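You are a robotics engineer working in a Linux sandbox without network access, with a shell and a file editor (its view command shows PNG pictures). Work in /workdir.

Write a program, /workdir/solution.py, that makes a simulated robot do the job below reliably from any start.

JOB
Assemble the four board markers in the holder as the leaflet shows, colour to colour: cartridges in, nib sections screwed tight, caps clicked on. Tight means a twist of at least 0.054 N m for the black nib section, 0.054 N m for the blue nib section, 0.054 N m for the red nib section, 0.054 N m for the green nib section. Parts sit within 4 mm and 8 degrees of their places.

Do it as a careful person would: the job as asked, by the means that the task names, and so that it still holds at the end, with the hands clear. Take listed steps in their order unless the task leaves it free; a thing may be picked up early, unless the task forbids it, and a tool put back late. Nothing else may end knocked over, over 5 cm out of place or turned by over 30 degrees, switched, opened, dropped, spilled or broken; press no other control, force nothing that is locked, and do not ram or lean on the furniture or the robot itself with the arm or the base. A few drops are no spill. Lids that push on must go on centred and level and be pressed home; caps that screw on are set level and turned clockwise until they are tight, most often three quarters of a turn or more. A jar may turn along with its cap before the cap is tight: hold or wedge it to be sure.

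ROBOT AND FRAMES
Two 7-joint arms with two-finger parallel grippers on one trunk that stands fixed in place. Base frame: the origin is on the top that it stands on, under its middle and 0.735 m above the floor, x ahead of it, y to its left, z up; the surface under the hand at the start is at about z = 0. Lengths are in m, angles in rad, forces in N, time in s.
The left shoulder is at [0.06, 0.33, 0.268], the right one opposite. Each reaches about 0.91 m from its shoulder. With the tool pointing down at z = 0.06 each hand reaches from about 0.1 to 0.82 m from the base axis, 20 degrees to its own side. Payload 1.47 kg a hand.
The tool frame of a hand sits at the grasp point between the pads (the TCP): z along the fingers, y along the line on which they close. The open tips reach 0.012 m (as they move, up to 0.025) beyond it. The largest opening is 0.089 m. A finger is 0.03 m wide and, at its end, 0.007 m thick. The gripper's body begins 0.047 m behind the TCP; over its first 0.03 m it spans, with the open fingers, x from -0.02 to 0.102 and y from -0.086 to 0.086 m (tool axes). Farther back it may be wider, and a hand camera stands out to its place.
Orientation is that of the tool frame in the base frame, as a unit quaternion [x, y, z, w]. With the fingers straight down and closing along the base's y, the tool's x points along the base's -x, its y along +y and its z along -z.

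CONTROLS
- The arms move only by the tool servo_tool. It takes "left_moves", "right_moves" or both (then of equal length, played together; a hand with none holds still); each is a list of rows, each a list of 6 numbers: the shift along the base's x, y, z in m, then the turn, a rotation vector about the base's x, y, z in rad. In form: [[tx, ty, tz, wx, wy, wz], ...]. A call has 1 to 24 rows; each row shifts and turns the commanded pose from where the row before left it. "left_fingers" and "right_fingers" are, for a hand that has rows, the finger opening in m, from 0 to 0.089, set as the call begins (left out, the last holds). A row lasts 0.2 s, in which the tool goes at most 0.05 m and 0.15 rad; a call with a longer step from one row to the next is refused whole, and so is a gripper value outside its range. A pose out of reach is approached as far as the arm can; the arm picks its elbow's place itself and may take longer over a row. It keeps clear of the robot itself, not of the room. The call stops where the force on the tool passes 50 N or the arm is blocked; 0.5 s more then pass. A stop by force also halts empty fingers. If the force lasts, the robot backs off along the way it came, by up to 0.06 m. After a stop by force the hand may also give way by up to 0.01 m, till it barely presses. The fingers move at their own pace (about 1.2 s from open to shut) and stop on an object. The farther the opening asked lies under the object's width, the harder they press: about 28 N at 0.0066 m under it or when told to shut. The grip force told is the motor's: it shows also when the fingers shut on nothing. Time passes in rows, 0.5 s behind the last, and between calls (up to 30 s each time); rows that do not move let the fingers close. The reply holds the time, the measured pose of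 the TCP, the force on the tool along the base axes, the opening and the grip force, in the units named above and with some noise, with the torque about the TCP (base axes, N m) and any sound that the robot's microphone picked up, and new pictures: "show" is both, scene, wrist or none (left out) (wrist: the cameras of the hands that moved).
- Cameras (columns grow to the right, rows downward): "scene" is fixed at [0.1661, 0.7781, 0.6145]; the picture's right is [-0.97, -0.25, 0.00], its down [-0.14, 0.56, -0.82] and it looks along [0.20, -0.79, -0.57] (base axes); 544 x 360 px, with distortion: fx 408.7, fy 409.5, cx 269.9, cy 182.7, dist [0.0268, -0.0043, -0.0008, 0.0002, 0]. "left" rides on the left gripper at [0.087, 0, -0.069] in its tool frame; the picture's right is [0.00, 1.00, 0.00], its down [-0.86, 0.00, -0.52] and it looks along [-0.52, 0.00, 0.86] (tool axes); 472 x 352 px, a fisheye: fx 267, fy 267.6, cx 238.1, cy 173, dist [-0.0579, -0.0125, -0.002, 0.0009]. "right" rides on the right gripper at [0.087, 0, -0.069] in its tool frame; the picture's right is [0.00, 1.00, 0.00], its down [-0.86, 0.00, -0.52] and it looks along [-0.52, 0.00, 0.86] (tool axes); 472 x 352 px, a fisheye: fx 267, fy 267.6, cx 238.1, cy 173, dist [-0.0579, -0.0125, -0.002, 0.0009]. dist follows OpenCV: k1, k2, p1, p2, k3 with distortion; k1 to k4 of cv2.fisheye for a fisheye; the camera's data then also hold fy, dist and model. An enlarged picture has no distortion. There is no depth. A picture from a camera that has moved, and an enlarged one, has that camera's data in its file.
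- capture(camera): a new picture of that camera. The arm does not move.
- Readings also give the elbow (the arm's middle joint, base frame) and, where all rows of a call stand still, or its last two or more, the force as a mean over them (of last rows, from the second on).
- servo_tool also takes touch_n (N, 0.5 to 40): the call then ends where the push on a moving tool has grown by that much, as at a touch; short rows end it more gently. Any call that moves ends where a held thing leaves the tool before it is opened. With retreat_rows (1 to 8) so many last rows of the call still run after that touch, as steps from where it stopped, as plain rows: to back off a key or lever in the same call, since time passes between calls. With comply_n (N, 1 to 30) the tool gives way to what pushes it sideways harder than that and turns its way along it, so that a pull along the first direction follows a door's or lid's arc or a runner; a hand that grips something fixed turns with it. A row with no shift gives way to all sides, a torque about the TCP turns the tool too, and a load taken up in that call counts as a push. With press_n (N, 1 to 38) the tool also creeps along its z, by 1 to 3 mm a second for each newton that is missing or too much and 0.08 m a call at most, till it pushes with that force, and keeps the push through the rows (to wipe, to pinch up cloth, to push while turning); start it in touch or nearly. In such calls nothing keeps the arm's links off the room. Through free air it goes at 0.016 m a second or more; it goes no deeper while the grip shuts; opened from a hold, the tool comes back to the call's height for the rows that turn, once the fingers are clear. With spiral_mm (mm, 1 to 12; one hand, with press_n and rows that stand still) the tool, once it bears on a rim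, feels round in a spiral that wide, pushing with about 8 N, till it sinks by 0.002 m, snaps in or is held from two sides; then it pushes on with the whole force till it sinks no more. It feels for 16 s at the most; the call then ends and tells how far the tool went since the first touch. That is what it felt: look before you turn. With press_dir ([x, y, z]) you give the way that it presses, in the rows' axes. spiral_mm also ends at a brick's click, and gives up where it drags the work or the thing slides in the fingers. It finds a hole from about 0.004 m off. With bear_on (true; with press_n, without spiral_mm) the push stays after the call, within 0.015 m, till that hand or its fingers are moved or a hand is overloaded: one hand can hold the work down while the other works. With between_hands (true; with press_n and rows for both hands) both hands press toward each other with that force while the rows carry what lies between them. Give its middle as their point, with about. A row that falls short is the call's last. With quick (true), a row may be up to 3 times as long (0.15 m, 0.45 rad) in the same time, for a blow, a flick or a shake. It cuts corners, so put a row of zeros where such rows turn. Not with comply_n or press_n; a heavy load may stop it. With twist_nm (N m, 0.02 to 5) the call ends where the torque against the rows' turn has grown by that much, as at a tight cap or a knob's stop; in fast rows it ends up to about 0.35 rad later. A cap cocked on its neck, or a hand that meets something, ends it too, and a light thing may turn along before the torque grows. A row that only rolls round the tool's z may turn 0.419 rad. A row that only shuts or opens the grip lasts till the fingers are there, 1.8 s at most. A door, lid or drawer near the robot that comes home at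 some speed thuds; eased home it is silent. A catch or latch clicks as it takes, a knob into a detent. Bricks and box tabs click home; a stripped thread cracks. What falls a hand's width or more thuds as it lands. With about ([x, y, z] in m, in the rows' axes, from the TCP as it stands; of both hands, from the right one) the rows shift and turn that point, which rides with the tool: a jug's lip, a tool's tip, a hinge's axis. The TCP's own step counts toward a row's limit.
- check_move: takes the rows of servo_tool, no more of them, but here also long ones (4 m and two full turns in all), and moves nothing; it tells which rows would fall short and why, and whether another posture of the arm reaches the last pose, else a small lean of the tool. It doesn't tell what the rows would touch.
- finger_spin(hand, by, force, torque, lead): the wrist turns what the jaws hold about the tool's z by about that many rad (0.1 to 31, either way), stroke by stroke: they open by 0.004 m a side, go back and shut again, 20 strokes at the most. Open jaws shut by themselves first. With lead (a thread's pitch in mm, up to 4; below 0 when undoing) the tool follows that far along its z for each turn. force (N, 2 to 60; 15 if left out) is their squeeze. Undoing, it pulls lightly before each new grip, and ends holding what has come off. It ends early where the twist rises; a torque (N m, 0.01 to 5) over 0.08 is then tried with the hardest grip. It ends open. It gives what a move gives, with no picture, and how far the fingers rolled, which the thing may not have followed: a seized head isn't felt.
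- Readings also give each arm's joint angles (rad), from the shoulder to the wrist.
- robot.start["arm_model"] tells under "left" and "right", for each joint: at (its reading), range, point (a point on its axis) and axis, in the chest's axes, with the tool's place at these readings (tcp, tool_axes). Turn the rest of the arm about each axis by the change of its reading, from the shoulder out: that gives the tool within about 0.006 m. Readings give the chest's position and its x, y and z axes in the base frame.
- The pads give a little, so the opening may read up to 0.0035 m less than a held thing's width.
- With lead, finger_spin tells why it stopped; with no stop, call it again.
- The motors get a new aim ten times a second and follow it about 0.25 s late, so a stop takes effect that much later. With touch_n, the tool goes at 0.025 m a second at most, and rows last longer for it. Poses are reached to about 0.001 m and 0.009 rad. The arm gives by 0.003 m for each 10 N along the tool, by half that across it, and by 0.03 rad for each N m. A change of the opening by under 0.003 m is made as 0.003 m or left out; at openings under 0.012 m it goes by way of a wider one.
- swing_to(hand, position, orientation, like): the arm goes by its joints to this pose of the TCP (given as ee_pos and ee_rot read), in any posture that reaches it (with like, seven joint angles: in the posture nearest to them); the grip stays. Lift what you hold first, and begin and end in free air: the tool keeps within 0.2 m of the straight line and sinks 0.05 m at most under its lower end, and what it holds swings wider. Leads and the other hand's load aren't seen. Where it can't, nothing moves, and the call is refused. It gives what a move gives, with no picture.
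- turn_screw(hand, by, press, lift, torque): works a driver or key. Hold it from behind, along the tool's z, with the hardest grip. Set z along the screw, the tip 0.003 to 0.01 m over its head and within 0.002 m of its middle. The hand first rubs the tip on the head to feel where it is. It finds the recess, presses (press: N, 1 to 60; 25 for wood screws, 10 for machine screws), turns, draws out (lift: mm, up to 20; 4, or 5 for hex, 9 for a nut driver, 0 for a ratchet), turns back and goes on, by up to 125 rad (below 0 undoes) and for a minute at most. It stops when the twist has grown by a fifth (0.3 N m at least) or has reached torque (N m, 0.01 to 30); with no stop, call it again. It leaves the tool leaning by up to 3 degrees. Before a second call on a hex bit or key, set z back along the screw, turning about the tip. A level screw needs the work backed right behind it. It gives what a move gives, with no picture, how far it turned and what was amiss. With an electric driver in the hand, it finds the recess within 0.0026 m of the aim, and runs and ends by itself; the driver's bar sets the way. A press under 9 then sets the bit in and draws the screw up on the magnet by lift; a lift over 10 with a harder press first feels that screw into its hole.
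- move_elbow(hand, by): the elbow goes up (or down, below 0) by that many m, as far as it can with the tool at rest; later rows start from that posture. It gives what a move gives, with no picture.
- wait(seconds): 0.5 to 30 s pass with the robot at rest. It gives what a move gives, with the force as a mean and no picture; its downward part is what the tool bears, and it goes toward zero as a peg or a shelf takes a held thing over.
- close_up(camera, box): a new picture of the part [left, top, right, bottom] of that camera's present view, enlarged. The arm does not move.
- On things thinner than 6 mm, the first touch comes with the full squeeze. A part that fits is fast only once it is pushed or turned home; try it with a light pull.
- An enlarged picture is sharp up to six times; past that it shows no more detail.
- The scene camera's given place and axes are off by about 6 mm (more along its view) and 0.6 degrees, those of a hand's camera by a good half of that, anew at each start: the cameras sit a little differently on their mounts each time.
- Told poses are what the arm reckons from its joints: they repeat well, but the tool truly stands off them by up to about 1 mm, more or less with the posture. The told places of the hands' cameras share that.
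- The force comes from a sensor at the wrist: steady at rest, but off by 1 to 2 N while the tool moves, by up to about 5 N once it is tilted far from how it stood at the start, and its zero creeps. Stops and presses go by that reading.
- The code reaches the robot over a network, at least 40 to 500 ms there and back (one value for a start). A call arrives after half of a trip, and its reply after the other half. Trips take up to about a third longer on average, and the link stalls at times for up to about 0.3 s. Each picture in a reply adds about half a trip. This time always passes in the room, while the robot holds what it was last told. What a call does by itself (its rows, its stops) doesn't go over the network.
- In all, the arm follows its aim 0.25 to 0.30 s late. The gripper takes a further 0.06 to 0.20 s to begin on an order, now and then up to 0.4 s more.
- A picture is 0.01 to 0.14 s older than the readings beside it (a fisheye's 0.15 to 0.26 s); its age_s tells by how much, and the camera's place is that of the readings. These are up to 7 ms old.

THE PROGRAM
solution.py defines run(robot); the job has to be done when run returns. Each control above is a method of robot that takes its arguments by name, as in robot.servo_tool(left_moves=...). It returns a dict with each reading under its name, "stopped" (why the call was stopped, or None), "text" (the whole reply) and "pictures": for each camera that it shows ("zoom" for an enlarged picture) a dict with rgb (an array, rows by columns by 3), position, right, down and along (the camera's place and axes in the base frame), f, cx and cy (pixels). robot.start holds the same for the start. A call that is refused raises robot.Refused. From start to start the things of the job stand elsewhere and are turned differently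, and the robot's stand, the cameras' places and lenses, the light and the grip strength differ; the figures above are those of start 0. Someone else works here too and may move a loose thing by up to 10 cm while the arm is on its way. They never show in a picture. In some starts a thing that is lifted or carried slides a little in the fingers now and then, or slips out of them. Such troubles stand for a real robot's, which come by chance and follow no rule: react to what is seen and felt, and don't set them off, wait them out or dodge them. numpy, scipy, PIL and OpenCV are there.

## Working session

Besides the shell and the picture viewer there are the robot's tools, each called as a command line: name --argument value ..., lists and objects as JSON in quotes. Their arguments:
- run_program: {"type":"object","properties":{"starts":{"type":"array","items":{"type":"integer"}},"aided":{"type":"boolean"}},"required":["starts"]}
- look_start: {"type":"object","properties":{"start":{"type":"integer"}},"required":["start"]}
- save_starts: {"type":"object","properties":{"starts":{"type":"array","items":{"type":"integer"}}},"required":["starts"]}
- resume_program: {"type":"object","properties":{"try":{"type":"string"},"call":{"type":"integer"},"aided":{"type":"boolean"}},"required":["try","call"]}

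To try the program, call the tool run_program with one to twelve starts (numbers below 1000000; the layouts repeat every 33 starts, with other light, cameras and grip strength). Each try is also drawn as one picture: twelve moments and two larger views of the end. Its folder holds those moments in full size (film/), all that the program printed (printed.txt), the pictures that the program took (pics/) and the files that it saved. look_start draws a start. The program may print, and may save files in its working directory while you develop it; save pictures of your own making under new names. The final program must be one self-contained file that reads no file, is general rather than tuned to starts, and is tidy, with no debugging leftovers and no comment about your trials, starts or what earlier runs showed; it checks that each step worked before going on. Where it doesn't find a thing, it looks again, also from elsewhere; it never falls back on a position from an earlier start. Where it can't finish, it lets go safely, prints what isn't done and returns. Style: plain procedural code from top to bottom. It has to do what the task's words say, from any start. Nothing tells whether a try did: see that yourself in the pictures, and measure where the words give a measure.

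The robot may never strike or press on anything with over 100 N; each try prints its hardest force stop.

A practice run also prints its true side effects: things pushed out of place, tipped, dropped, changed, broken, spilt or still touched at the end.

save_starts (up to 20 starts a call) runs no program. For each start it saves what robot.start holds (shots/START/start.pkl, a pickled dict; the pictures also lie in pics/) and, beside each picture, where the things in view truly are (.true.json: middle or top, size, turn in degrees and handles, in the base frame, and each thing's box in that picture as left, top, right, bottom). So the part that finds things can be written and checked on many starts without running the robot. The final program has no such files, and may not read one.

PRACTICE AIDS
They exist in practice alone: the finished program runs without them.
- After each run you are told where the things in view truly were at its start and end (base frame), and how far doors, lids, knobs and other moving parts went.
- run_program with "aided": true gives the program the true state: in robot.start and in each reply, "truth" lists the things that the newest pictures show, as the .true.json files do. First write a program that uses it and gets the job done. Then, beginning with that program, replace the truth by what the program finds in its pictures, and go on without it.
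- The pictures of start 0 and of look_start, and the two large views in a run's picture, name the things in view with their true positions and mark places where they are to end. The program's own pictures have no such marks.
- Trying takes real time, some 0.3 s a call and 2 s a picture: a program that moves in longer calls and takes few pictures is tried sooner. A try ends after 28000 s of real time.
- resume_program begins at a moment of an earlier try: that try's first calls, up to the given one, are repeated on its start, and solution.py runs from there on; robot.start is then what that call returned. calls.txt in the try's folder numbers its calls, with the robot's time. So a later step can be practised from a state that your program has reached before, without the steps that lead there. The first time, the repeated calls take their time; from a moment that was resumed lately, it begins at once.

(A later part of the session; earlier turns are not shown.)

```bash
cd /workdir; cat src/50_find.py src/55_search.py
```

```text
# ---------------------------------------------------------------- finding things
GOOD_MATCH = 0.45
FAIR_MATCH = 0.3


def spots(views, colour, height, count):
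    """The places at a height where the views agree on a small patch of the colour, the clearest first."""
    x, y = np.meshgrid(np.arange(-0.08, 0.64, 0.003), np.arange(-0.3, 0.82, 0.003))
    grid = np.stack([x, y, np.full(x.shape, height)], 2)
    values = np.array([sample(view, colour, grid) for view in views])
    seen = np.isfinite(values).sum(0)
    shared = np.where(seen > 1, np.nansum(values, 0) - np.nan_to_num(values).max(0) / 2, 0) / np.maximum(seen - 0.5, 1)
    patch = ndimage.gaussian_filter(shared, 1.5) - ndimage.gaussian_filter(shared, 7)
    peaks = (patch == ndimage.maximum_filter(patch, 7)) & (patch > 0.1)
    places = grid[peaks][np.argsort(-patch[peaks])]
    return [place for place in places if len(showing(views, place)) > 1][:count]


def find_holder(views):
    """The holder's pose and the colours of its holes, found by its red tag or at its last place, or None."""
    guesses = [(1, world['holder'])] if 'holder' in world else []
    axes = np.repeat(turn_about(2, np.arange(180) * np.pi / 90), 4, 0)
    for tag in spots(views, 'red', 0.037, 8):
        tops = tag - (axes @ np.tile([[[x], [TAG_PLACE], [0]] for x in HOLE_PLACES], (180, 1, 1)))[:, :, 0]
        scores = holder_match(showing(views, tag), tops, axes, coarse=True)
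        guesses += [(scores[i], dict(top=tops[i], axes=axes[i])) for i in np.argsort(-scores)[:2]]
    found = []
    for _, holder in sorted(guesses, key=lambda guess: -guess[0])[:4]:
        near = showing(views, holder['top']) or views
        holder = fit_holder(holder, near, (0.003, 0.003, 0.004, 0.03))
        tags = holder['top'] + np.array([[x, TAG_PLACE, 0] for x in HOLE_PLACES]) @ holder['axes'].T
        looks = np.nansum([[sample(view, colour, tags[None])[0] for colour in COLOURS] for view in views], 0)
        order = max(itertools.permutations(range(4)), key=lambda slots: looks[range(4), slots].sum())
        if holder['match'] > GOOD_MATCH and looks[range(4), order].min() > 0.5:
            found.append(dict(holder, holes={colour: HOLE_PLACES[slot] for colour, slot in zip(COLOURS, order)}))
    return max(found, key=lambda holder: holder['match'], default=None)


def resting_axes(kind):
    """Groups of the directions that a part's axis may have at rest, each with the height of its spot."""
    spot, dip = SHAPES[kind]['spot'], SHAPES[kind]['dip']
    lying = np.array([heading(a) * np.cos(dip) - UP * np.sin(dip) for a in np.arange(24) * np.pi / 12])
    groups = [(lying, SHAPES[kind]['rest'] - spot * np.sin(dip)), (UP[None], spot + 0.003)]
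    return groups + [(-UP[None], spot)] if kind == 'cap' else groups


def odd_axes(kind):
    """Such groups for a part that leans on something, or lies or stands on a rack or on the holder."""
    sloping = np.array([heading(a) * np.cos(slope) + UP * np.sin(slope)
                        for a in np.arange(24) * np.pi / 12 for slope in np.arange(-3, 4) * 0.28])
    return ([(sloping, height) for height in (0.015, 0.03, 0.045)]
            + [(UP[None], SHAPES[kind]['spot'] + foot) for foot in (0.019, 0.035)])


def turned_round(part):
    """A part's pose with its ends swapped and its coloured stretch where it was."""
    lying_nib = part['kind'] == 'nib' and abs(part['axis'][2]) < 0.7
    axis = part['axis'] * [-1, -1, 1 if lying_nib else -1]
    return dict(part, axis=axis, base=part['base'] + (part['axis'] - axis) * SHAPES[part['kind']]['hue'] / 2)


def slid_along(part, views):
    """A part's best pose on the line of its axis."""
    bases = part['base'] + np.outer(np.linspace(-0.6, 0.6, 61) * SHAPES[part['kind']]['hue'], part['axis'])
    return dict(part, base=bases[part_match(part, views, bases, np.tile(part['axis'], (61, 1))).argmax()])


def refit(part, views, shift, turn):
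    """A loose part's pose from views from several sides, from a guess that may have it the wrong way round."""
    axes, spread = frame(UP, part['axis']), np.array([shift, shift, shift, turn, turn, 0.15])
    if is_long(part['kind']):
        part = fit_part(part, views, axes, spread)
        guesses = [slid_along(guess, views) for guess in (part, turned_round(part))]
    else:
        guesses = [part, turned_round(part)] if part['kind'] == 'nib' else [part]
    part = max((fit_part(guess, views, axes, spread) for guess in guesses), key=lambda fit: fit['match'])
    if part['kind'] == 'cap' and right_way_round(part, views) < 0:
        part = turned_round(part)
    return fit_part(part, views, axes, spread / 2)


def rough_poses(part, views, solids, groups):
    """The most likely poses of a part outside the solids, each with the views that show it."""
    x, y = np.meshgrid(*[np.linspace(-0.008, 0.008, 5)] * 2)
    shifts, guesses = np.stack([x.ravel(), y.ravel(), 0 * x.ravel()], 1), []
    for directions, height in groups:
        axes = np.repeat(directions, len(shifts), 0)
        places = [place for place in spots(views, part['colour'], height + 0.005, 60) if gap_to(solids, place[None], 0.0) > 0]
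        for place in places[:16 if part['colour'] == 'black' else 6]:
            near = showing(views, place)
            bases = place + np.tile(shifts, (len(directions), 1)) - axes * SHAPES[part['kind']]['spot']
            scores = part_match(part, near, bases, axes, coarse=True)
            guesses.append((scores.max(), dict(part, base=bases[scores.argmax()], axis=axes[scores.argmax()]), near))
    guesses.sort(key=lambda guess: -guess[0])
    return [guess[1:] for guess in guesses[:2 * len(groups)] if guess[0] > 0.15]


def find_parts(views, names, solids):
    """The poses of those of the named parts that the views show outside the solids. A single one may rest anyhow."""
    candidates = []
    for kind, colour in names:
        groups = resting_axes(kind) + (odd_axes(kind) if len(names) == 1 else [])
        candidates += [refit(guess, near, 0.003, 0.1 if len(names) == 1 else 0.04)
                       for guess, near in rough_poses(dict(kind=kind, colour=colour), views, solids, groups)]
    found = {}
    for part in sorted(candidates, key=lambda part: -part['match']):
        name = part['kind'], part['colour']
        taken = [solid for other in found.values() for solid in part_solids(other)]
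        spot = part['base'] + part['axis'] * SHAPES[part['kind']]['spot']
        if name not in found and part['match'] > FAIR_MATCH and gap_to(taken + solids, spot[None], 0.002) > 0:
            found[name] = part
    return found


def locate_board(parts):
    """The board's middle and axes, from the row in which barrels and cartridges stand in their racks, or None."""
    rods = np.array([part['base'] * [1, 1, 0] for part in parts.values() if part['axis'][2] > 0.9])
    board, most = None, 5
    for (left, right), slot in itertools.product(itertools.permutations(rods, 2), RACK_SLOTS):
        if left[1] - right[1] > 0.24:
            axes = frame(UP, np.cross(left - right, UP))
            apart = rods[:, None] - left - np.outer(RACK_SLOTS - slot, axes[:, 1])
            misses = np.linalg.norm(apart, axis=2)
            count = np.maximum(0, 1 - (misses / 0.006) ** 2).sum()
            if count > most:
                board, most = (left + apart[misses < 0.006].mean(0) - axes @ [RACK_PLACE, slot, 0], axes), count
    return board


def at_rest(part):
    """A loose part's pose with the height and slope that the board or the table gives it, where that is plain."""
    kind, (middle, axes) = part['kind'], world['board']
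    lying, dip = abs(part['axis'][2]) < 0.7, SHAPES[kind]['dip']
    ends = part['base'] + np.outer([0, 0.8 * length_of(kind)], part['axis'])
    outside = (np.abs((ends - middle) @ axes) - BOARD_HALF)[:, :2].max(1)
    if outside.max() > -0.002 and outside.min() < 0.011:
        return part
    axis = unit(part['axis'] * [1, 1, 0]) * np.cos(dip) - UP * np.sin(dip) if lying else UP * np.sign(part['axis'][2])
    base = middle_of(part) - axis * length_of(kind) / 2
    height = BOARD_TOP * (outside.max() < 0) + (SHAPES[kind]['rest'] if lying else length_of(kind) * (axis[2] < 0))
    plain = abs(base[2] - height) < 0.003 and angle_between(axis, part['axis']) < 0.08
    return dict(part, axis=axis, base=np.r_[base[:2], height]) if plain else part


def locate_leaflet(views):
    """The foot and axes of the leaflet, by the grey panel on it; if that isn't seen, a pose that keeps well off it."""
    middle, axes = world['board']
    foot, lean = middle + axes[:, 0] * 0.171, turn_about(1, LEAFLET_LEAN)
    edges = [([0, y, u], [0, 0, way]) for y in np.linspace(-0.19, -0.06, 12) for u, way in ((0.049, -1), (0.091, 1))]
    edges += [([0, y, u], [0, way, 0]) for u in np.linspace(0.052, 0.088, 8) for y, way in ((-0.195, -1), (-0.057, 1))]
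    points, ways = np.moveaxis(np.array(edges), 1, 0) @ (axes @ lean).T
    near = showing(views, foot + points.mean(0)) or views

    def score(offsets, widths=(0.001, 0.003)):
        moved = foot + offsets[:, None, :2] @ axes.T[:2] + points + offsets[:, None, 2:] * np.cross(UP, points)
        return agreement([rise(view, 'pale', moved, ways[None], widths) for view in near])

    grid = np.array(list(itertools.product(np.arange(-0.05, 0.07, 0.005), np.arange(-0.07, 0.07, 0.005), [0])))
    rough = grid[np.argmax(score(grid, (0.004,)))]
    offset = rough + climb(lambda offsets: score(rough + offsets), np.array([0.003, 0.003, 0.02]))
    if score(offset[None])[0] < 0.3:
        return foot - axes[:, 0] * 0.03, axes
    return foot + axes[:, :2] @ offset[:2], turn_about(2, offset[2]) @ axes
# ---------------------------------------------------------------- searching the table
SURVEYS = ([(0.44, -0.03), (0.16, -0.03), (0.16, 0.25), (0.44, 0.25), (0.44, 0.53), (0.16, 0.53)],
           [(0.25, 0.68), (0.47, 0.66), (0.5, 0.39), (0.3, 0.39), (0.06, 0.16), (0.3, 0.11), (0.5, 0.11), (0.33, -0.17)])


def calibrate(hand):
    """Measures where the hand's camera really sits, by its own fingers against the table."""
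    set_fingers(hand, 0.04)
    for ahead in (0.3, 0.22, 0.38):
        views = []
        for posture in viewpoints(hand, np.array([ahead, SHOULDER[hand][1] * 0.35, 0]), 0.45, 2, 0.12):
            if go_to(hand, posture):
                p, R = tool_pose(hand)
                views.append(close_up(hand, p + R @ [0.01, 0, 0.015], 0.04, masked=False))
        offset, match = camera_offset(views) if views else (None, 0)
        if match > 0.6:
            world['lens'][hand]['eye'] = CAMERA_PLACE + offset
            return True
    return False


def aim_cameras(views):
    """Corrects the cameras' axes, in the views as well, by the holder as they show it from several sides."""
    for hand in HANDS:
        own = [view for view in views if view['hand'] == hand]
        near, lens = showing(own, world['holder']['top']), world['lens'][hand]
        if len(near) > 2:
            turn = camera_turn(world['holder'], near)
            lens.update(eye=turn @ lens['eye'], axes=turn @ lens['axes'])
            for view in own:
                view.update(eye=view['p'] + view['R'] @ lens['eye'], axes=view['R'] @ lens['axes'])


def survey(places):
    return [view for x, y in places for view in look_round(np.array([x, y, 0.02]))]


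def note_holder(holder):
    """Takes over a new pose of the holder; what is set in it goes along."""
    world['holder'] = holder
    for name, part in world['parts'].items():
        if 'sunk' in part:
            note_seated(name, part['sunk'])


def note_seated(name, sunk=0.0):
    seat = seat_pose(name)
    world['parts'][name] = dict(seat, base=seat['base'] - UP * sunk, sunk=sunk)


def look_for_holder():
    """Finds the holder anew, first round its last place and then everywhere."""
    views = look_round(world['holder']['top'], 0.45, 0.2)
    for places in SURVEYS + ([],):
        holder = find_holder(views) if len(views) > 1 else None
        if holder:
            if np.linalg.norm(holder['top'] - world['holder']['top']) > 0.02:
                views += look_round(holder['top'], 0.4, 0.13)
            if abs(holder['top'][2] - world['holder']['top'][2]) < 0.004:
                holder['top'][2] = world['holder']['top'][2]
            note_holder(fit_holder(holder, showing(views, holder['top']) or views, (0.001, 0.001, 0, 0.005)))
            return True
        views += survey(places)
    return False


def confirm(part):
    """Looks closely at what seems to be a loose part, and tells whether it is. It is noted as what it turns out to be."""
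    kind, colour = part['kind'], part['colour']
    views = look_round(middle_of(part), 0.34, 0.05 + 0.4 * length_of(kind))
    if len(views) > 1:
        alike = [other for other in KINDS if is_long(other) == is_long(kind)
                 and 'sunk' not in world['parts'].get((other, colour), {})]
        part = max((refit(dict(part, kind=other), views, 0.003, 0.08) for other in alike), key=lambda fit: fit['match'])
    name = part['kind'], colour
    if part['match'] > world['parts'].get(name, dict(match=0.36 if is_long(kind) else 0.52))['match']:
        world['parts'][name] = at_rest(part)
    return (kind, colour) in world['parts']


def note_parts(names, views):
    """Notes those of the parts that the views show and a close look confirms; tells whether all are now known."""
    mistaken = []
    for _ in range(3):
        missing = [name for name in names if name not in world['parts']]
        found = find_parts(views, missing, room_solids() + robot_solids('left') + thing_solids() + mistaken)
        wrong = [part for part in found.values() if not confirm(part)]
        if not wrong:
            break
        mistaken += [solid for part in wrong for solid in part_solids(part)]
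    return all(name in world['parts'] for name in names)


def look_for(name, place):
    """Finds a part anew, first round the place where it was last and then everywhere."""
    world['parts'].pop(name, None)
    if note_parts([name], look_round(np.r_[place[:2], 0.02], 0.42, 0.17)):
        return True
    return any(note_parts([name], survey(places)) for places in SURVEYS)


def take_stock():
    """Finds the holder, the board, the leaflet and all parts; tells whether it did."""
    names, views = list(itertools.product(KINDS, COLOURS)), []
    for places in SURVEYS:
        views += survey(places)
        if 'holder' not in world:
            holder = find_holder(views)
            if not holder:
                continue
            world['holder'] = holder
            views += look_round(holder['top'], 0.36, 0.11)
            aim_cameras(views)
            world['holder'] = fit_holder(holder, showing(views, holder['top']), (0.001, 0.001, 0.001, 0.005))
        if 'board' not in world:
            rods = find_parts(views, names[:8], robot_solids('left') + [holder_solid()])
            board = locate_board(rods)
            if not board:
                continue
            world['board'] = board
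            world['leaflet'] = locate_leaflet(views)
            slots = board[0] + np.array([[RACK_PLACE, slot, 0] for slot in RACK_SLOTS]) @ board[1].T
            world['parts'] = {name: at_rest(rod) for name, rod in rods.items() if rod['axis'][2] > 0.9
                              and np.linalg.norm(slots - rod['base'] * [1, 1, 0], axis=1).min() < 0.005}
        if note_parts(names[:8], views) & note_parts(names[8:], views):
            return True
    return False
```

```bash
cd /workdir; cat src/60_plan.py
```

```text
# ---------------------------------------------------------------- planning how to take and put a part
EASY = 13.5


SPARES = np.array([0.016, 0.010, 0.006, 0.003])


def slanted(slant, side, opening):
    """In the tool frame: a part's axis when the tool's z is slanted from it, with the camera on one side or the other;
    the direction across that axis, away from the hand; and the corner of the pads that leads in this direction.
    """
    return (np.array([side * np.sin(slant), 0, -np.cos(slant)]), np.array([side * np.cos(slant), 0, np.sin(slant)]),
            np.array([0.015 * side * (1 if slant < 1.6 else -1), 0, fingertip(opening)]))


def side_grips(kind, slant, side, depth, shifts):
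    """A part's poses in the tool frame when the pads hold it by its sides, each with the cost of that grip.

    The leading corner of the pads reaches beyond the axis by the depth, and the pads are shifted along the axis. With
    the pads below their proper stretch, the part can be moved but not set in. A short part that the camera sees end
    on hides what it goes onto.
    """
    width, (first, last) = 2 * radius_of(kind), SHAPES[kind]['grip']
    axis, beyond, corner = slanted(slant, side, width)
    line = corner - depth * beyond + np.outer(np.arange(-0.05, 0.05, 0.0002), axis)
    on_pad = line[(np.abs(line[:, 0]) <= 0.015) & (np.abs(line[:, 2] - corner[2] + 0.019) <= 0.019)]
    awkward = 0.3 * (side > 0) + (slant if is_long(kind) else np.clip(3 * (1.57 - slant), 0, 2) * (side > 0))
    loads = []
    for shift in shifts:
        held = min(first + shift + len(on_pad) * 0.0002, last) - max(first + shift, first)
        if held > 0.005:
            loads.append(dict(kind=kind, base=on_pad[0] - axis * (first + shift), axis=axis, width=width, fits=shift >= 0,
                              cost=awkward + 0.03 / min(held, 0.02) + 0.008 / min(depth, 0.008) + 30 * abs(shift)))
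    return loads


def grips(part):
    """The ways to hold a part. A cap can also be moved by its ends."""
    kind, lying = part['kind'], abs(part['axis'][2]) < 0.7
    depths, shifts = (np.arange(0.003, 0.0115, 0.001), np.arange(-6, 7) * 0.004) if lying else ([0.015], [0])
    loads = [load for slant, side, depth in itertools.product(np.radians(np.arange(0, 140, 15)), (-1, 1), depths)
             for load in side_grips(kind, slant, side, depth, shifts)]
    if kind == 'cap':
        loads += [dict(kind=kind, base=np.array([x, -length_of(kind) / 2, fingertip(length_of(kind)) - depth]),
                       axis=np.array([0, 1.0, 0]), width=length_of(kind), cost=5 + 100 * abs(x) - 200 * depth, fits=False)
                  for x in np.arange(-2, 3) * 0.005 for depth in (0, 0.004, 0.008)]
    return [dict(load, colour=part['colour']) for load in loads]


def saddles(part):
    """A lying part's poses in the tool frame when the finger tips hover over it, one on either side of its top."""
    kind, radius, loads = part['kind'], radius_of(part['kind']), []
    end = SHAPES[kind]['body'][0][1]
    for slant, side, share in itertools.product(np.radians([50, 65, 80, 100, 115, 130]), (-1, 1), (0.25, 0.5, 0.75)):
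        axis, beyond, corner = slanted(slant, side, 1.3 * radius)
        loads.append(dict(kind=kind, colour=part['colour'], base=corner + (0.76 * radius + 0.003) * beyond - share * end * axis,
                          axis=axis, width=1.3 * radius, cost=abs(slant - 1.57) + 2 * abs(share - 0.5)))
    return loads


def tool_axes_for(load, pose):
    """The tool's axes, with the jaws closing about level and the fingers not upward, that have the load at a pose."""
    R = (frame(pose['axis'], np.cross(UP, pose['axis']) + [1e-4, 0, 0]) @ turn_about(2, np.arange(24) * np.pi / 12)
         @ frame(load['axis'], [0, 1, 0]).T)
    return R[(np.abs(R[:, 2, 1]) < 0.4) & (R[:, 2, 2] < 0.1)]


def room_for_fingers(opening, p, R, solids):
    """The gap round the open gripper at each pose; none where it would touch even what lies beneath it."""
    balls = gripper_balls(opening)
    centres, radii = placed(balls, p, R), balls[:, 3] + 0.003 * (balls[:, 3] > 0.015)
    room = np.where(gap_to(solids, centres, radii) > 0.0008, 0.0037, 0)
    if room.any():
        raised = (centres + 0.003 * upward(R)[:, None])[room > 0]
        room[room > 0] = np.minimum(gap_to(solids, raised, radii), 0.0037)
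    return room


def stances(loads, pose, spares=SPARES):
    """The tool's poses and openings that have one of the loads at a pose, with room for the fingers, the best first."""
    solids = room_solids() + robot_solids('left') + thing_solids((pose['kind'], pose['colour'])) + part_solids(pose)
    found = []
    for width in {load['width'] for load in loads}:
        tried = [(load, R) for load in loads if load['width'] == width for R in tool_axes_for(load, pose)]
        if tried:
            R = np.array([R for _, R in tried])
            p = pose['base'] - np.array([R @ load['base'] for load, R in tried])
            openings = width + np.array(spares)
            rooms = np.array([room_for_fingers(opening, p, R, solids) for opening in openings])
            found += [dict(load=tried[i][0], p=p[i], R=R[i], opening=openings[rooms[:, i].argmax()],
                           cost=tried[i][0]['cost'] + 0.005 / rooms[:, i].max() + 3 * abs(R[i, 2, 1]))
                      for i in np.flatnonzero(rooms.max(0) > 0.001)]
    return sorted(found, key=lambda stance: stance['cost'])


def with_posture(hand, stance):
    """The stance with the posture in free air above it from which the arm best comes down to it, or None."""
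    balls, p, R = gripper_balls(stance['opening']), stance['p'], stance['R']
    solids = room_solids() + robot_solids(hand) + thing_solids((stance['load']['kind'], stance['load']['colour']))
    lift = way_up(np.vstack([balls, part_balls(stance['load'])]), p, R)
    q = inverse(hand, p, R)
    cost = strain(hand, q) + 0.1 * np.linalg.norm(q - reading(hand, 'joint angles'), axis=1)
    order = np.argsort(cost)
    for group in (order[:1], order[2:120:8]):
        if len(group):
            way, ok = slide(hand, q[group], lift)
            way = np.concatenate([q[None, group], way])
            ok &= (arm_gap(hand, way.reshape(-1, 7), balls, solids).reshape(way.shape[:2]) > 0).all(0)
            ok &= ~barred(hand, way[-1])
            if ok.any():
                ends = way[[0, -1], ok.argmax()]
                extra = strain(hand, ends)[1] + crowding(hand, ends, balls).max() + (hand == 'right')
                return dict(stance, hand=hand, above=ends[1], cost=stance['cost'] + cost[group[ok.argmax()]] + extra)
    return None


def cheapest(options):
    return min(filter(None, options), key=lambda option: option['cost'], default=None)


def best_stance(hand, load, pose):
    """The hand's best stance with the load at a pose, if it can be with no other marker in line with its camera."""
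    others = [solid for (_, colour), part in world['parts'].items() if 'sunk' in part and colour != pose['colour']
              for solid in part_solids(part)]
    options = stances([load], pose)
    for stance in options:
        sight = unit((pose['base'] - stance['p'] - stance['R'] @ CAMERA_PLACE) * [1, 1, 0])
        line = (pose['base'] + np.outer(np.linspace(-0.11, 0.11, 23), sight)) * [1, 1, 0] + UP * 0.08
        stance['cost'] += 0.7 * (gap_to(others, line, 0.012) < 0)
    return cheapest(with_posture(hand, stance) for stance in options)


def ways_to_take(part, to_set_in):
    """The best stances that take a part, one for each hand and direction of the tool, the best first."""
    options = stances([load for load in grips(part) if load['fits'] or not to_set_in], part)
    directions = {}
    for stance in options if abs(part['axis'][2]) < 0.7 else options[:100]:
        directions.setdefault(tuple(stance['R'].round(1).ravel()), stance)
    found = [with_posture(hand, stance) for hand in HANDS for stance in directions.values()]
    return sorted(filter(None, found), key=lambda stance: stance['cost'])


def plan_move(takes, goal):
    """That one of the stances for taking a part which best lets the hand put it at the goal, or None."""
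    plans, tried = [], set()
    for take in takes:
        grip = take['hand'], *take['load']['axis']
        if grip not in tried and len(plans) < 4:
            tried.add(grip)
            put = best_stance(take['hand'], take['load'], goal)
            if put:
                plans.append(dict(take, cost=take['cost'] + put['cost']))
    return cheapest(plans)


def better_places(part):
    """The shifts by which a lying part can be slid to where it can be taken, each with the cost of that."""
    middle, axes = world['board']
    solids = room_solids() + robot_solids('left') + thing_solids((part['kind'], part['colour']))
    balls, bounds = part_balls(part), np.maximum(np.abs((middle_of(part) - middle) @ axes), BOARD_HALF) + 0.025
    found = []
    for azimuth, distance in itertools.product(np.arange(12) * np.pi / 6, (0.025, 0.045, 0.07)):
        shift = turn_about(2, azimuth) @ unit(part['axis'] * [1, 1, 0]) * distance
        gaps = gap_to(solids, balls[:, :3] + UP * 0.003 + np.linspace(0, 1, 15)[:, None, None] * shift, balls[:, 3])
        if gaps.min() > min(gaps[0], 0.002) - 0.001 and (np.abs((middle_of(part) + shift - middle) @ axes) < bounds).all():
            goal = dict(part, base=part['base'] + shift)
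            takes = ways_to_take(goal, False)
            if takes:
                found.append((shift, takes[0]['cost'] + 20 * distance + 0.01 / max(gaps[-1], 0.002)))
    return sorted(found, key=lambda option: option[1])


def plan_drag(part):
    """The stance and shift by which the finger tips drag a lying part out of a tight place, or None."""
    solids = room_solids() + robot_solids('left') + thing_solids((part['kind'], part['colour']))
    starts = stances(saddles(part), part, [0]) if abs(part['axis'][2]) < 0.7 else []
    for shift, _ in better_places(part) if starts else []:
        options = []
        for stance in starts:
            way = stance['p'] + np.linspace(0, 1, 8)[:, None] * shift
            if len(options) < 6 and room_for_fingers(stance['opening'], way, np.tile(stance['R'], (8, 1, 1)), solids).all():
                options += [with_posture(hand, stance) for hand in HANDS if with_posture(hand, dict(stance, p=way[-1]))]
        if cheapest(options):
            return dict(cheapest(options), shift=shift)
    return None


def seat_pose(name):
    """Where a part stands once it is set in."""
    kind, colour = name
    holder = world['holder']
    foot = holder['top'] + holder['axes'][:, 0] * holder['holes'][colour] - UP * 2 * HOLDER_HALF[2]
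    return dict(kind=kind, colour=colour, base=foot + UP * SHAPES[kind]['seat'], axis=UP)


def open_places(name):
    """Poses in which a part can lie in the open on the board, within easy reach, the best places first."""
    kind, colour = name
    middle, axes = world['board']
    grid = np.array([middle + axes @ [x, y, BOARD_TOP]
                     for x in np.arange(-0.12, 0.06, 0.02) for y in np.arange(-0.2, 0.21, 0.02)])
    room = np.array([gap_to(thing_solids(name), grid[:, None], radius) > 0 for radius in np.arange(0.02, 0.1, 0.01)]).sum(0)
    awkward = np.abs(np.linalg.norm(grid[:, :2] - SHOULDER['left'][:2], axis=1) - 0.33)
    places = []
    for i in np.argsort(20 * awkward - room):
        if room[i] > 2 and all(np.linalg.norm(grid[i] - place) > 0.07 for place in places):
            places.append(grid[i])
    return [dict(kind=kind, colour=colour, axis=axis,
                 base=place + UP * SHAPES[kind]['rest'] - axis * [1, 1, 0] * length_of(kind) / 2)
            for place in places[:4] for axis in resting_axes(kind)[0][0][::3]]
```

```bash
cd /workdir; cat src/70_handle.py
```

```text
# ---------------------------------------------------------------- taking and putting
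def feel_to(hand, p, R, force=5, step=0.005):
    """Goes straight to a pose unless something is touched on the way, and tells how far off it ended."""
    servo_to(hand, p, R, step=step, touch_n=force)
    return np.linalg.norm(tool_pose(hand)[0] - p)


def still_held(hand):
    """Whether the hand has its load; a lost one is struck from what is held."""
    load = world['held'][hand]
    if load and abs(reading(hand, 'grip_width') - load['width']) > 0.004:
        world['held'][hand] = None
    return bool(world['held'][hand])


def let_go(hand, opening):
    set_fingers(hand, opening)
    world['held'][hand] = None
    rise_clear(hand)


def see_again(hand, part):
    """A loose part's exact place as the hand sees it from just above, or None if it isn't there."""
    views = [close_up(hand, part['base'] + part['axis'] * SHAPES[part['kind']]['spot'] * 1.5, 0.05)]
    for shift, turn in ((0.003, 0.1), (0.001, 0.03)):
        part = fit_part(part, views, np.eye(3), (shift, shift, 0, 0, 0, turn))
    return part if part['match'] > FAIR_MATCH else None


def come_down(stance):
    """Brings the open fingers down to a loose part.

    Tells that they are 'there', that the part is 'gone' from its place, or that the hand is 'blocked'.
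    """
    hand, load, p, R = (stance[key] for key in ('hand', 'load', 'p', 'R'))
    name, hover = (load['kind'], load['colour']), upward(R) * 0.05
    set_fingers(hand, stance['opening'])
    if not go_to(hand, stance['above']):
        return 'blocked'
    if feel_to(hand, p + hover, R) < 0.005:
        before, part = world['parts'][name], see_again(hand, world['parts'][name])
        if not part or np.linalg.norm(middle_of(part) - middle_of(before)) > 0.005:
            return 'gone'
        world['parts'][name] = part
        R = turn_about(2, np.arcsin(np.cross(before['axis'], part['axis'])[2])) @ R
        p = part['base'] - R @ load['base']
        if (settle_at(hand, p + hover, R) and feel_to(hand, p + hover / 2, R, 3) < 0.003
                and settle_at(hand, p + hover / 2, R) and feel_to(hand, p, R, 3, 0.003) < 0.0025):
            return 'there'
    world['barred'][hand].append(stance['above'])
    return 'blocked'


def take(stance):
    """Takes a part up into free air. Tells that it is 'held', or why not."""
    hand, load = stance['hand'], stance['load']
    name, outcome = (load['kind'], load['colour']), come_down(stance)
    if outcome != 'there':
        return outcome
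    set_fingers(hand, 0)
    p, R = tool_pose(hand)
    base = (world['parts'][name]['base'] - p) @ R
    world['held'][hand] = dict(load, base=np.array([base[0], load['base'][1], base[2]]))
    if still_held(hand):
        servo(hand, upward(R) * 0.025, step=0.008)
        rise_clear(hand)
    if not still_held(hand):
        set_fingers(hand, stance['opening'])
        return 'gone'
    del world['parts'][name]
    return 'held'


def drag(stance):
    """Slides a lying part along under the finger tips, as long as it goes with ease."""
    hand, steps = stance['hand'], int(np.ceil(np.linalg.norm(stance['shift']) / 0.008))
    if come_down(stance) == 'there' and servo(hand, -UP * 0.008, step=0.001, touch_n=1.5):
        free = reading(hand, 'ft_force')
        for _ in range(steps):
            servo(hand, stance['shift'] / steps, step=0.002, press_n=max(free[2], 0) + 2, press_dir=[0, 0, -1])
            if np.linalg.norm((reading(hand, 'ft_force') - free)[:2]) > 6:
                break
        servo(hand, upward(stance['R']) * 0.01, step=0.003)


def fit_in_hand(load, views):
    """The load's pose in the tool frame: as it was taken, unless the views clearly show that it has slid or swung."""
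    lens = world['lens'][views[0]['hand']]
    views = [dict(view, eye=lens['eye'], axes=lens['axes']) for view in views]
    axes = frame(load['axis'], [0, 1, 0])
    pivot = (np.array([0, 0, fingertip(load['width']) - 0.012]) - load['base']) @ load['axis']
    swings = [0.005] if is_long(load['kind']) else [0.05, 0.2, 0.2]
    fits = [fit_part(load, views, axes, (0.0003, 0.0008, 0.003, swing, 0.004, 0), pivot) for swing in swings]
    fit = fit_part(max(fits, key=lambda fit: fit['match']), views, axes, (0.0003, 0.0003, 0.001, swings[0] / 3, 0.004, 0), pivot)
    moved = np.linalg.norm(fit['base'] - load['base']) > 0.0025 or angle_between(fit['axis'], load['axis']) > 0.17
    gain = fit['match'] - part_match(load, views, load['base'][None], load['axis'][None])[0]
    return fit if moved and gain > 0.2 and not seen_end_on(load) else load


def seen_end_on(load):
    return not is_long(load['kind']) and angle_between(CAMERA_PLACE - load['base'], load['axis']) < 0.95


def fit_target(name, view, by_holder):
    """A part's seat by the view of the holder or of what the part goes onto, or None if that isn't where it was."""
    kind, colour = name
    seat = seat_pose(name)['base']
    if by_holder:
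        holder = fit_holder(world['holder'], [view], (0.002, 0.002, 1e-6, 0.01))
        shift, seen = holder['top'] + holder['axes'][:, 0] * holder['holes'][colour] - seat, holder['match'] > 0.4
    else:
        below = world['parts']['nib' if kind == 'cap' else 'barrel', colour]
        sight = frame(middle_of(below) - view['eye'], view['R'][:, 1])
        below = fit_part(below, [view], sight, (0.002, 0.002, 0, 0, 0, 0.01))
        shift, seen = below['base'] + below['axis'] * length_of(below['kind']) - seat, below['match'] > FAIR_MATCH
    if not seen or np.linalg.norm(shift[:2]) > 0.003:
        return None
    across = unit(np.cross(UP, seat - view['eye']))
    return seat + (shift * [1, 1, 0] if is_long(kind) else 0.75 * (shift @ across) * across)


def aim(hand, name):
    """Comes down over a part's seat. Tells whether it got there, and the seat as it is seen from there, or None."""
    kind, load, (p, R) = name[0], world['held'][hand], tool_pose(hand)
    views = [close_up(hand, middle_of(in_base_frame(load, p, R)), 0.012 + 0.6 * length_of(kind))]
    entry = seat_pose(name)['base'] + UP * SHAPES[kind]['entry']
    hover = entry + UP * 0.3 * length_of(kind) - R @ fit_in_hand(load, views)['base']
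    if feel_to(hand, hover, R, 3) > 0.005 or not still_held(hand):
        return False, None
    views.append(close_up(hand, entry, 0.07))
    world['held'][hand] = fit_in_hand(load, views)
    if seen_end_on(load):
        return True, fit_target(name, close_up(hand, np.r_[entry[:2], world['holder']['top'][2]], 0.1), True)
    return True, fit_target(name, views[1], kind == 'barrel')


def touch_down(hand, p):
    """Lowers the load till it touches; tells how far the tool then is above a place, or None if it touched nothing."""
    touched = servo(hand, -UP * (tool_pose(hand)[0][2] - p[2] + 0.009), step=0.002, touch_n=2)
    return tool_pose(hand)[0][2] - p[2] if touched and still_held(hand) else None


def hop_on(hand, p, R):
    """Sets a nib section down at one place after another until it sinks onto the neck; tells whether it did.

    One that ends at the same height everywhere is on the neck too, and has only slid in the fingers.
    """
    over, heights = UP * (SHAPES['nib']['entry'] + 0.006), []
    hops = [radius * heading(np.pi * i * (count - 1) / count)
            for radius, count in ((0.0017, 7), (0.0036, 9), (0, 1)) for i in range(count)]
    for hop in hops:
        heights.append(touch_down(hand, p))
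        if heights[-1] is None or heights[-1] > over[2]:
            return False
        if heights[-1] < 0.004 or (len(heights) > 6 and np.ptp(heights[-7:]) < 0.003 and heights[-1] < 0.012):
            return True
        servo(hand, over - UP * heights[-1], step=0.005)
        settle_at(hand, p + hop + over, R)
    return False


def feel_in(hand, p, entry):
    """Lowers the load, feeling round for the opening if it meets a rim; tells whether it is caught there."""
    world['heard'] = ''
    for _ in range(3):
        height = touch_down(hand, p)
        if height is None or height > entry + 0.006:
            return False
        if height < 0.004 or 'snap' in world['heard']:
            return True
        servo(hand, rows=4, press_n=4, spiral_mm=4, press_dir=[0, 0, -1])
        off = tool_pose(hand)[0] - p
        if off[2] < 0.004 or off[2] > height - 0.002:
            break
    return off[2] < entry / 2 + 0.002 and np.linalg.norm(off[:2]) < 0.007 and still_held(hand)


def lower_in(hand, seat):
    """Lowers the load upright to its seat, and tells whether it is caught there."""
    load, R = world['held'][hand], tool_pose(hand)[1]
    R = turn_between(R @ load['axis'], UP) @ R
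    entry, p = SHAPES[load['kind']]['entry'], seat - R @ load['base']
    if angle_between(R[:, 2], tool_pose(hand)[1][:, 2]) > 0.15 or not settle_at(hand, p + UP * (entry + 0.008), R):
        return False
    return hop_on(hand, p, R) if load['kind'] == 'nib' else feel_in(hand, p, entry)


def set_in(hand):
    """Sets the held part in its place in the holder and lets go of it; tells whether it did."""
    name, looked = (world['held'][hand]['kind'], world['held'][hand]['colour']), False
    for _ in range(4):
        stance = still_held(hand) and best_stance(hand, world['held'][hand], seat_pose(name))
        if not stance:
            return False
        if go_to(hand, stance['above']) and still_held(hand):
            there, seat = aim(hand, name)
            if there and (looked or seat is not None) and lower_in(hand, seat_pose(name)['base'] if seat is None else seat):
                let_go(hand, stance['opening'])
                note_seated(name)
                return True
            if looked:
                world['barred'][hand].append(stance['above'])
            rise_clear(hand)
            looked = still_held(hand) and look_for_holder()
    return False


def lay_down(hand, goals):
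    """Lays the held part down in the first of the poses that the hand can reach, and lets go of it there."""
    for goal in goals:
        stance = still_held(hand) and best_stance(hand, world['held'][hand], dict(goal, base=goal['base'] + UP * 0.003))
        if stance and go_to(hand, stance['above']) and still_held(hand):
            if feel_to(hand, stance['p'] + UP * 0.008, stance['R']) < 0.005:
                feel_to(hand, stance['p'] - UP * 0.008, stance['R'], 2, 0.002)
                let_go(hand, stance['opening'])
                return
            rise_clear(hand)


def good_places(take):
    """Open places where a part, taken so, can be laid down such that it can then be set in with ease."""
    name, found = (take['load']['kind'], take['load']['colour']), []
    for goal in open_places(name):
        if len(found) < 2 and best_stance(take['hand'], take['load'], goal):
            plan = plan_move(ways_to_take(goal, True), seat_pose(name))
            if plan and plan['cost'] < EASY:
                found.append(goal)
    return found


def plan_take(name):
    """The stance for taking a part and, if it lies too badly to be set in straight away, the places to lay it first."""
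    part = world['parts'][name]
    direct = plan_move(ways_to_take(part, True), seat_pose(name))
    if not direct or direct['cost'] > EASY:
        for stance in ways_to_take(part, False)[:3]:
            goals = good_places(stance) if not direct or stance['cost'] < direct['cost'] - 7 else []
            if goals:
                return stance, goals
    return direct, []


def bring_in(name):
    """Takes a part to its place in the holder; tells whether it is there."""
    world['barred'] = {hand: [] for hand in HANDS}
    misses = 0
    for _ in range(10):
        place, (stance, goals) = middle_of(world['parts'][name]), plan_take(name)
        dragging = (misses > 1 or not stance) and plan_drag(world['parts'][name])
        if dragging:
            stance, misses = dragging, 0
            drag(stance)
        elif not stance:
            if not any(world['barred'].values()):
                return False
            world['barred'] = {hand: [] for hand in HANDS}
            continue
        elif take(stance) == 'held':
            if not goals and set_in(stance['hand']):
                return True
            lay_down(stance['hand'], goals + open_places(name))
            if still_held(stance['hand']):
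                return False
            place, misses = tool_pose(stance['hand'])[0], 0
        else:
            misses += 1
        rise_clear(stance['hand'])
        if not look_for(name, place):
            return False
    return False
```

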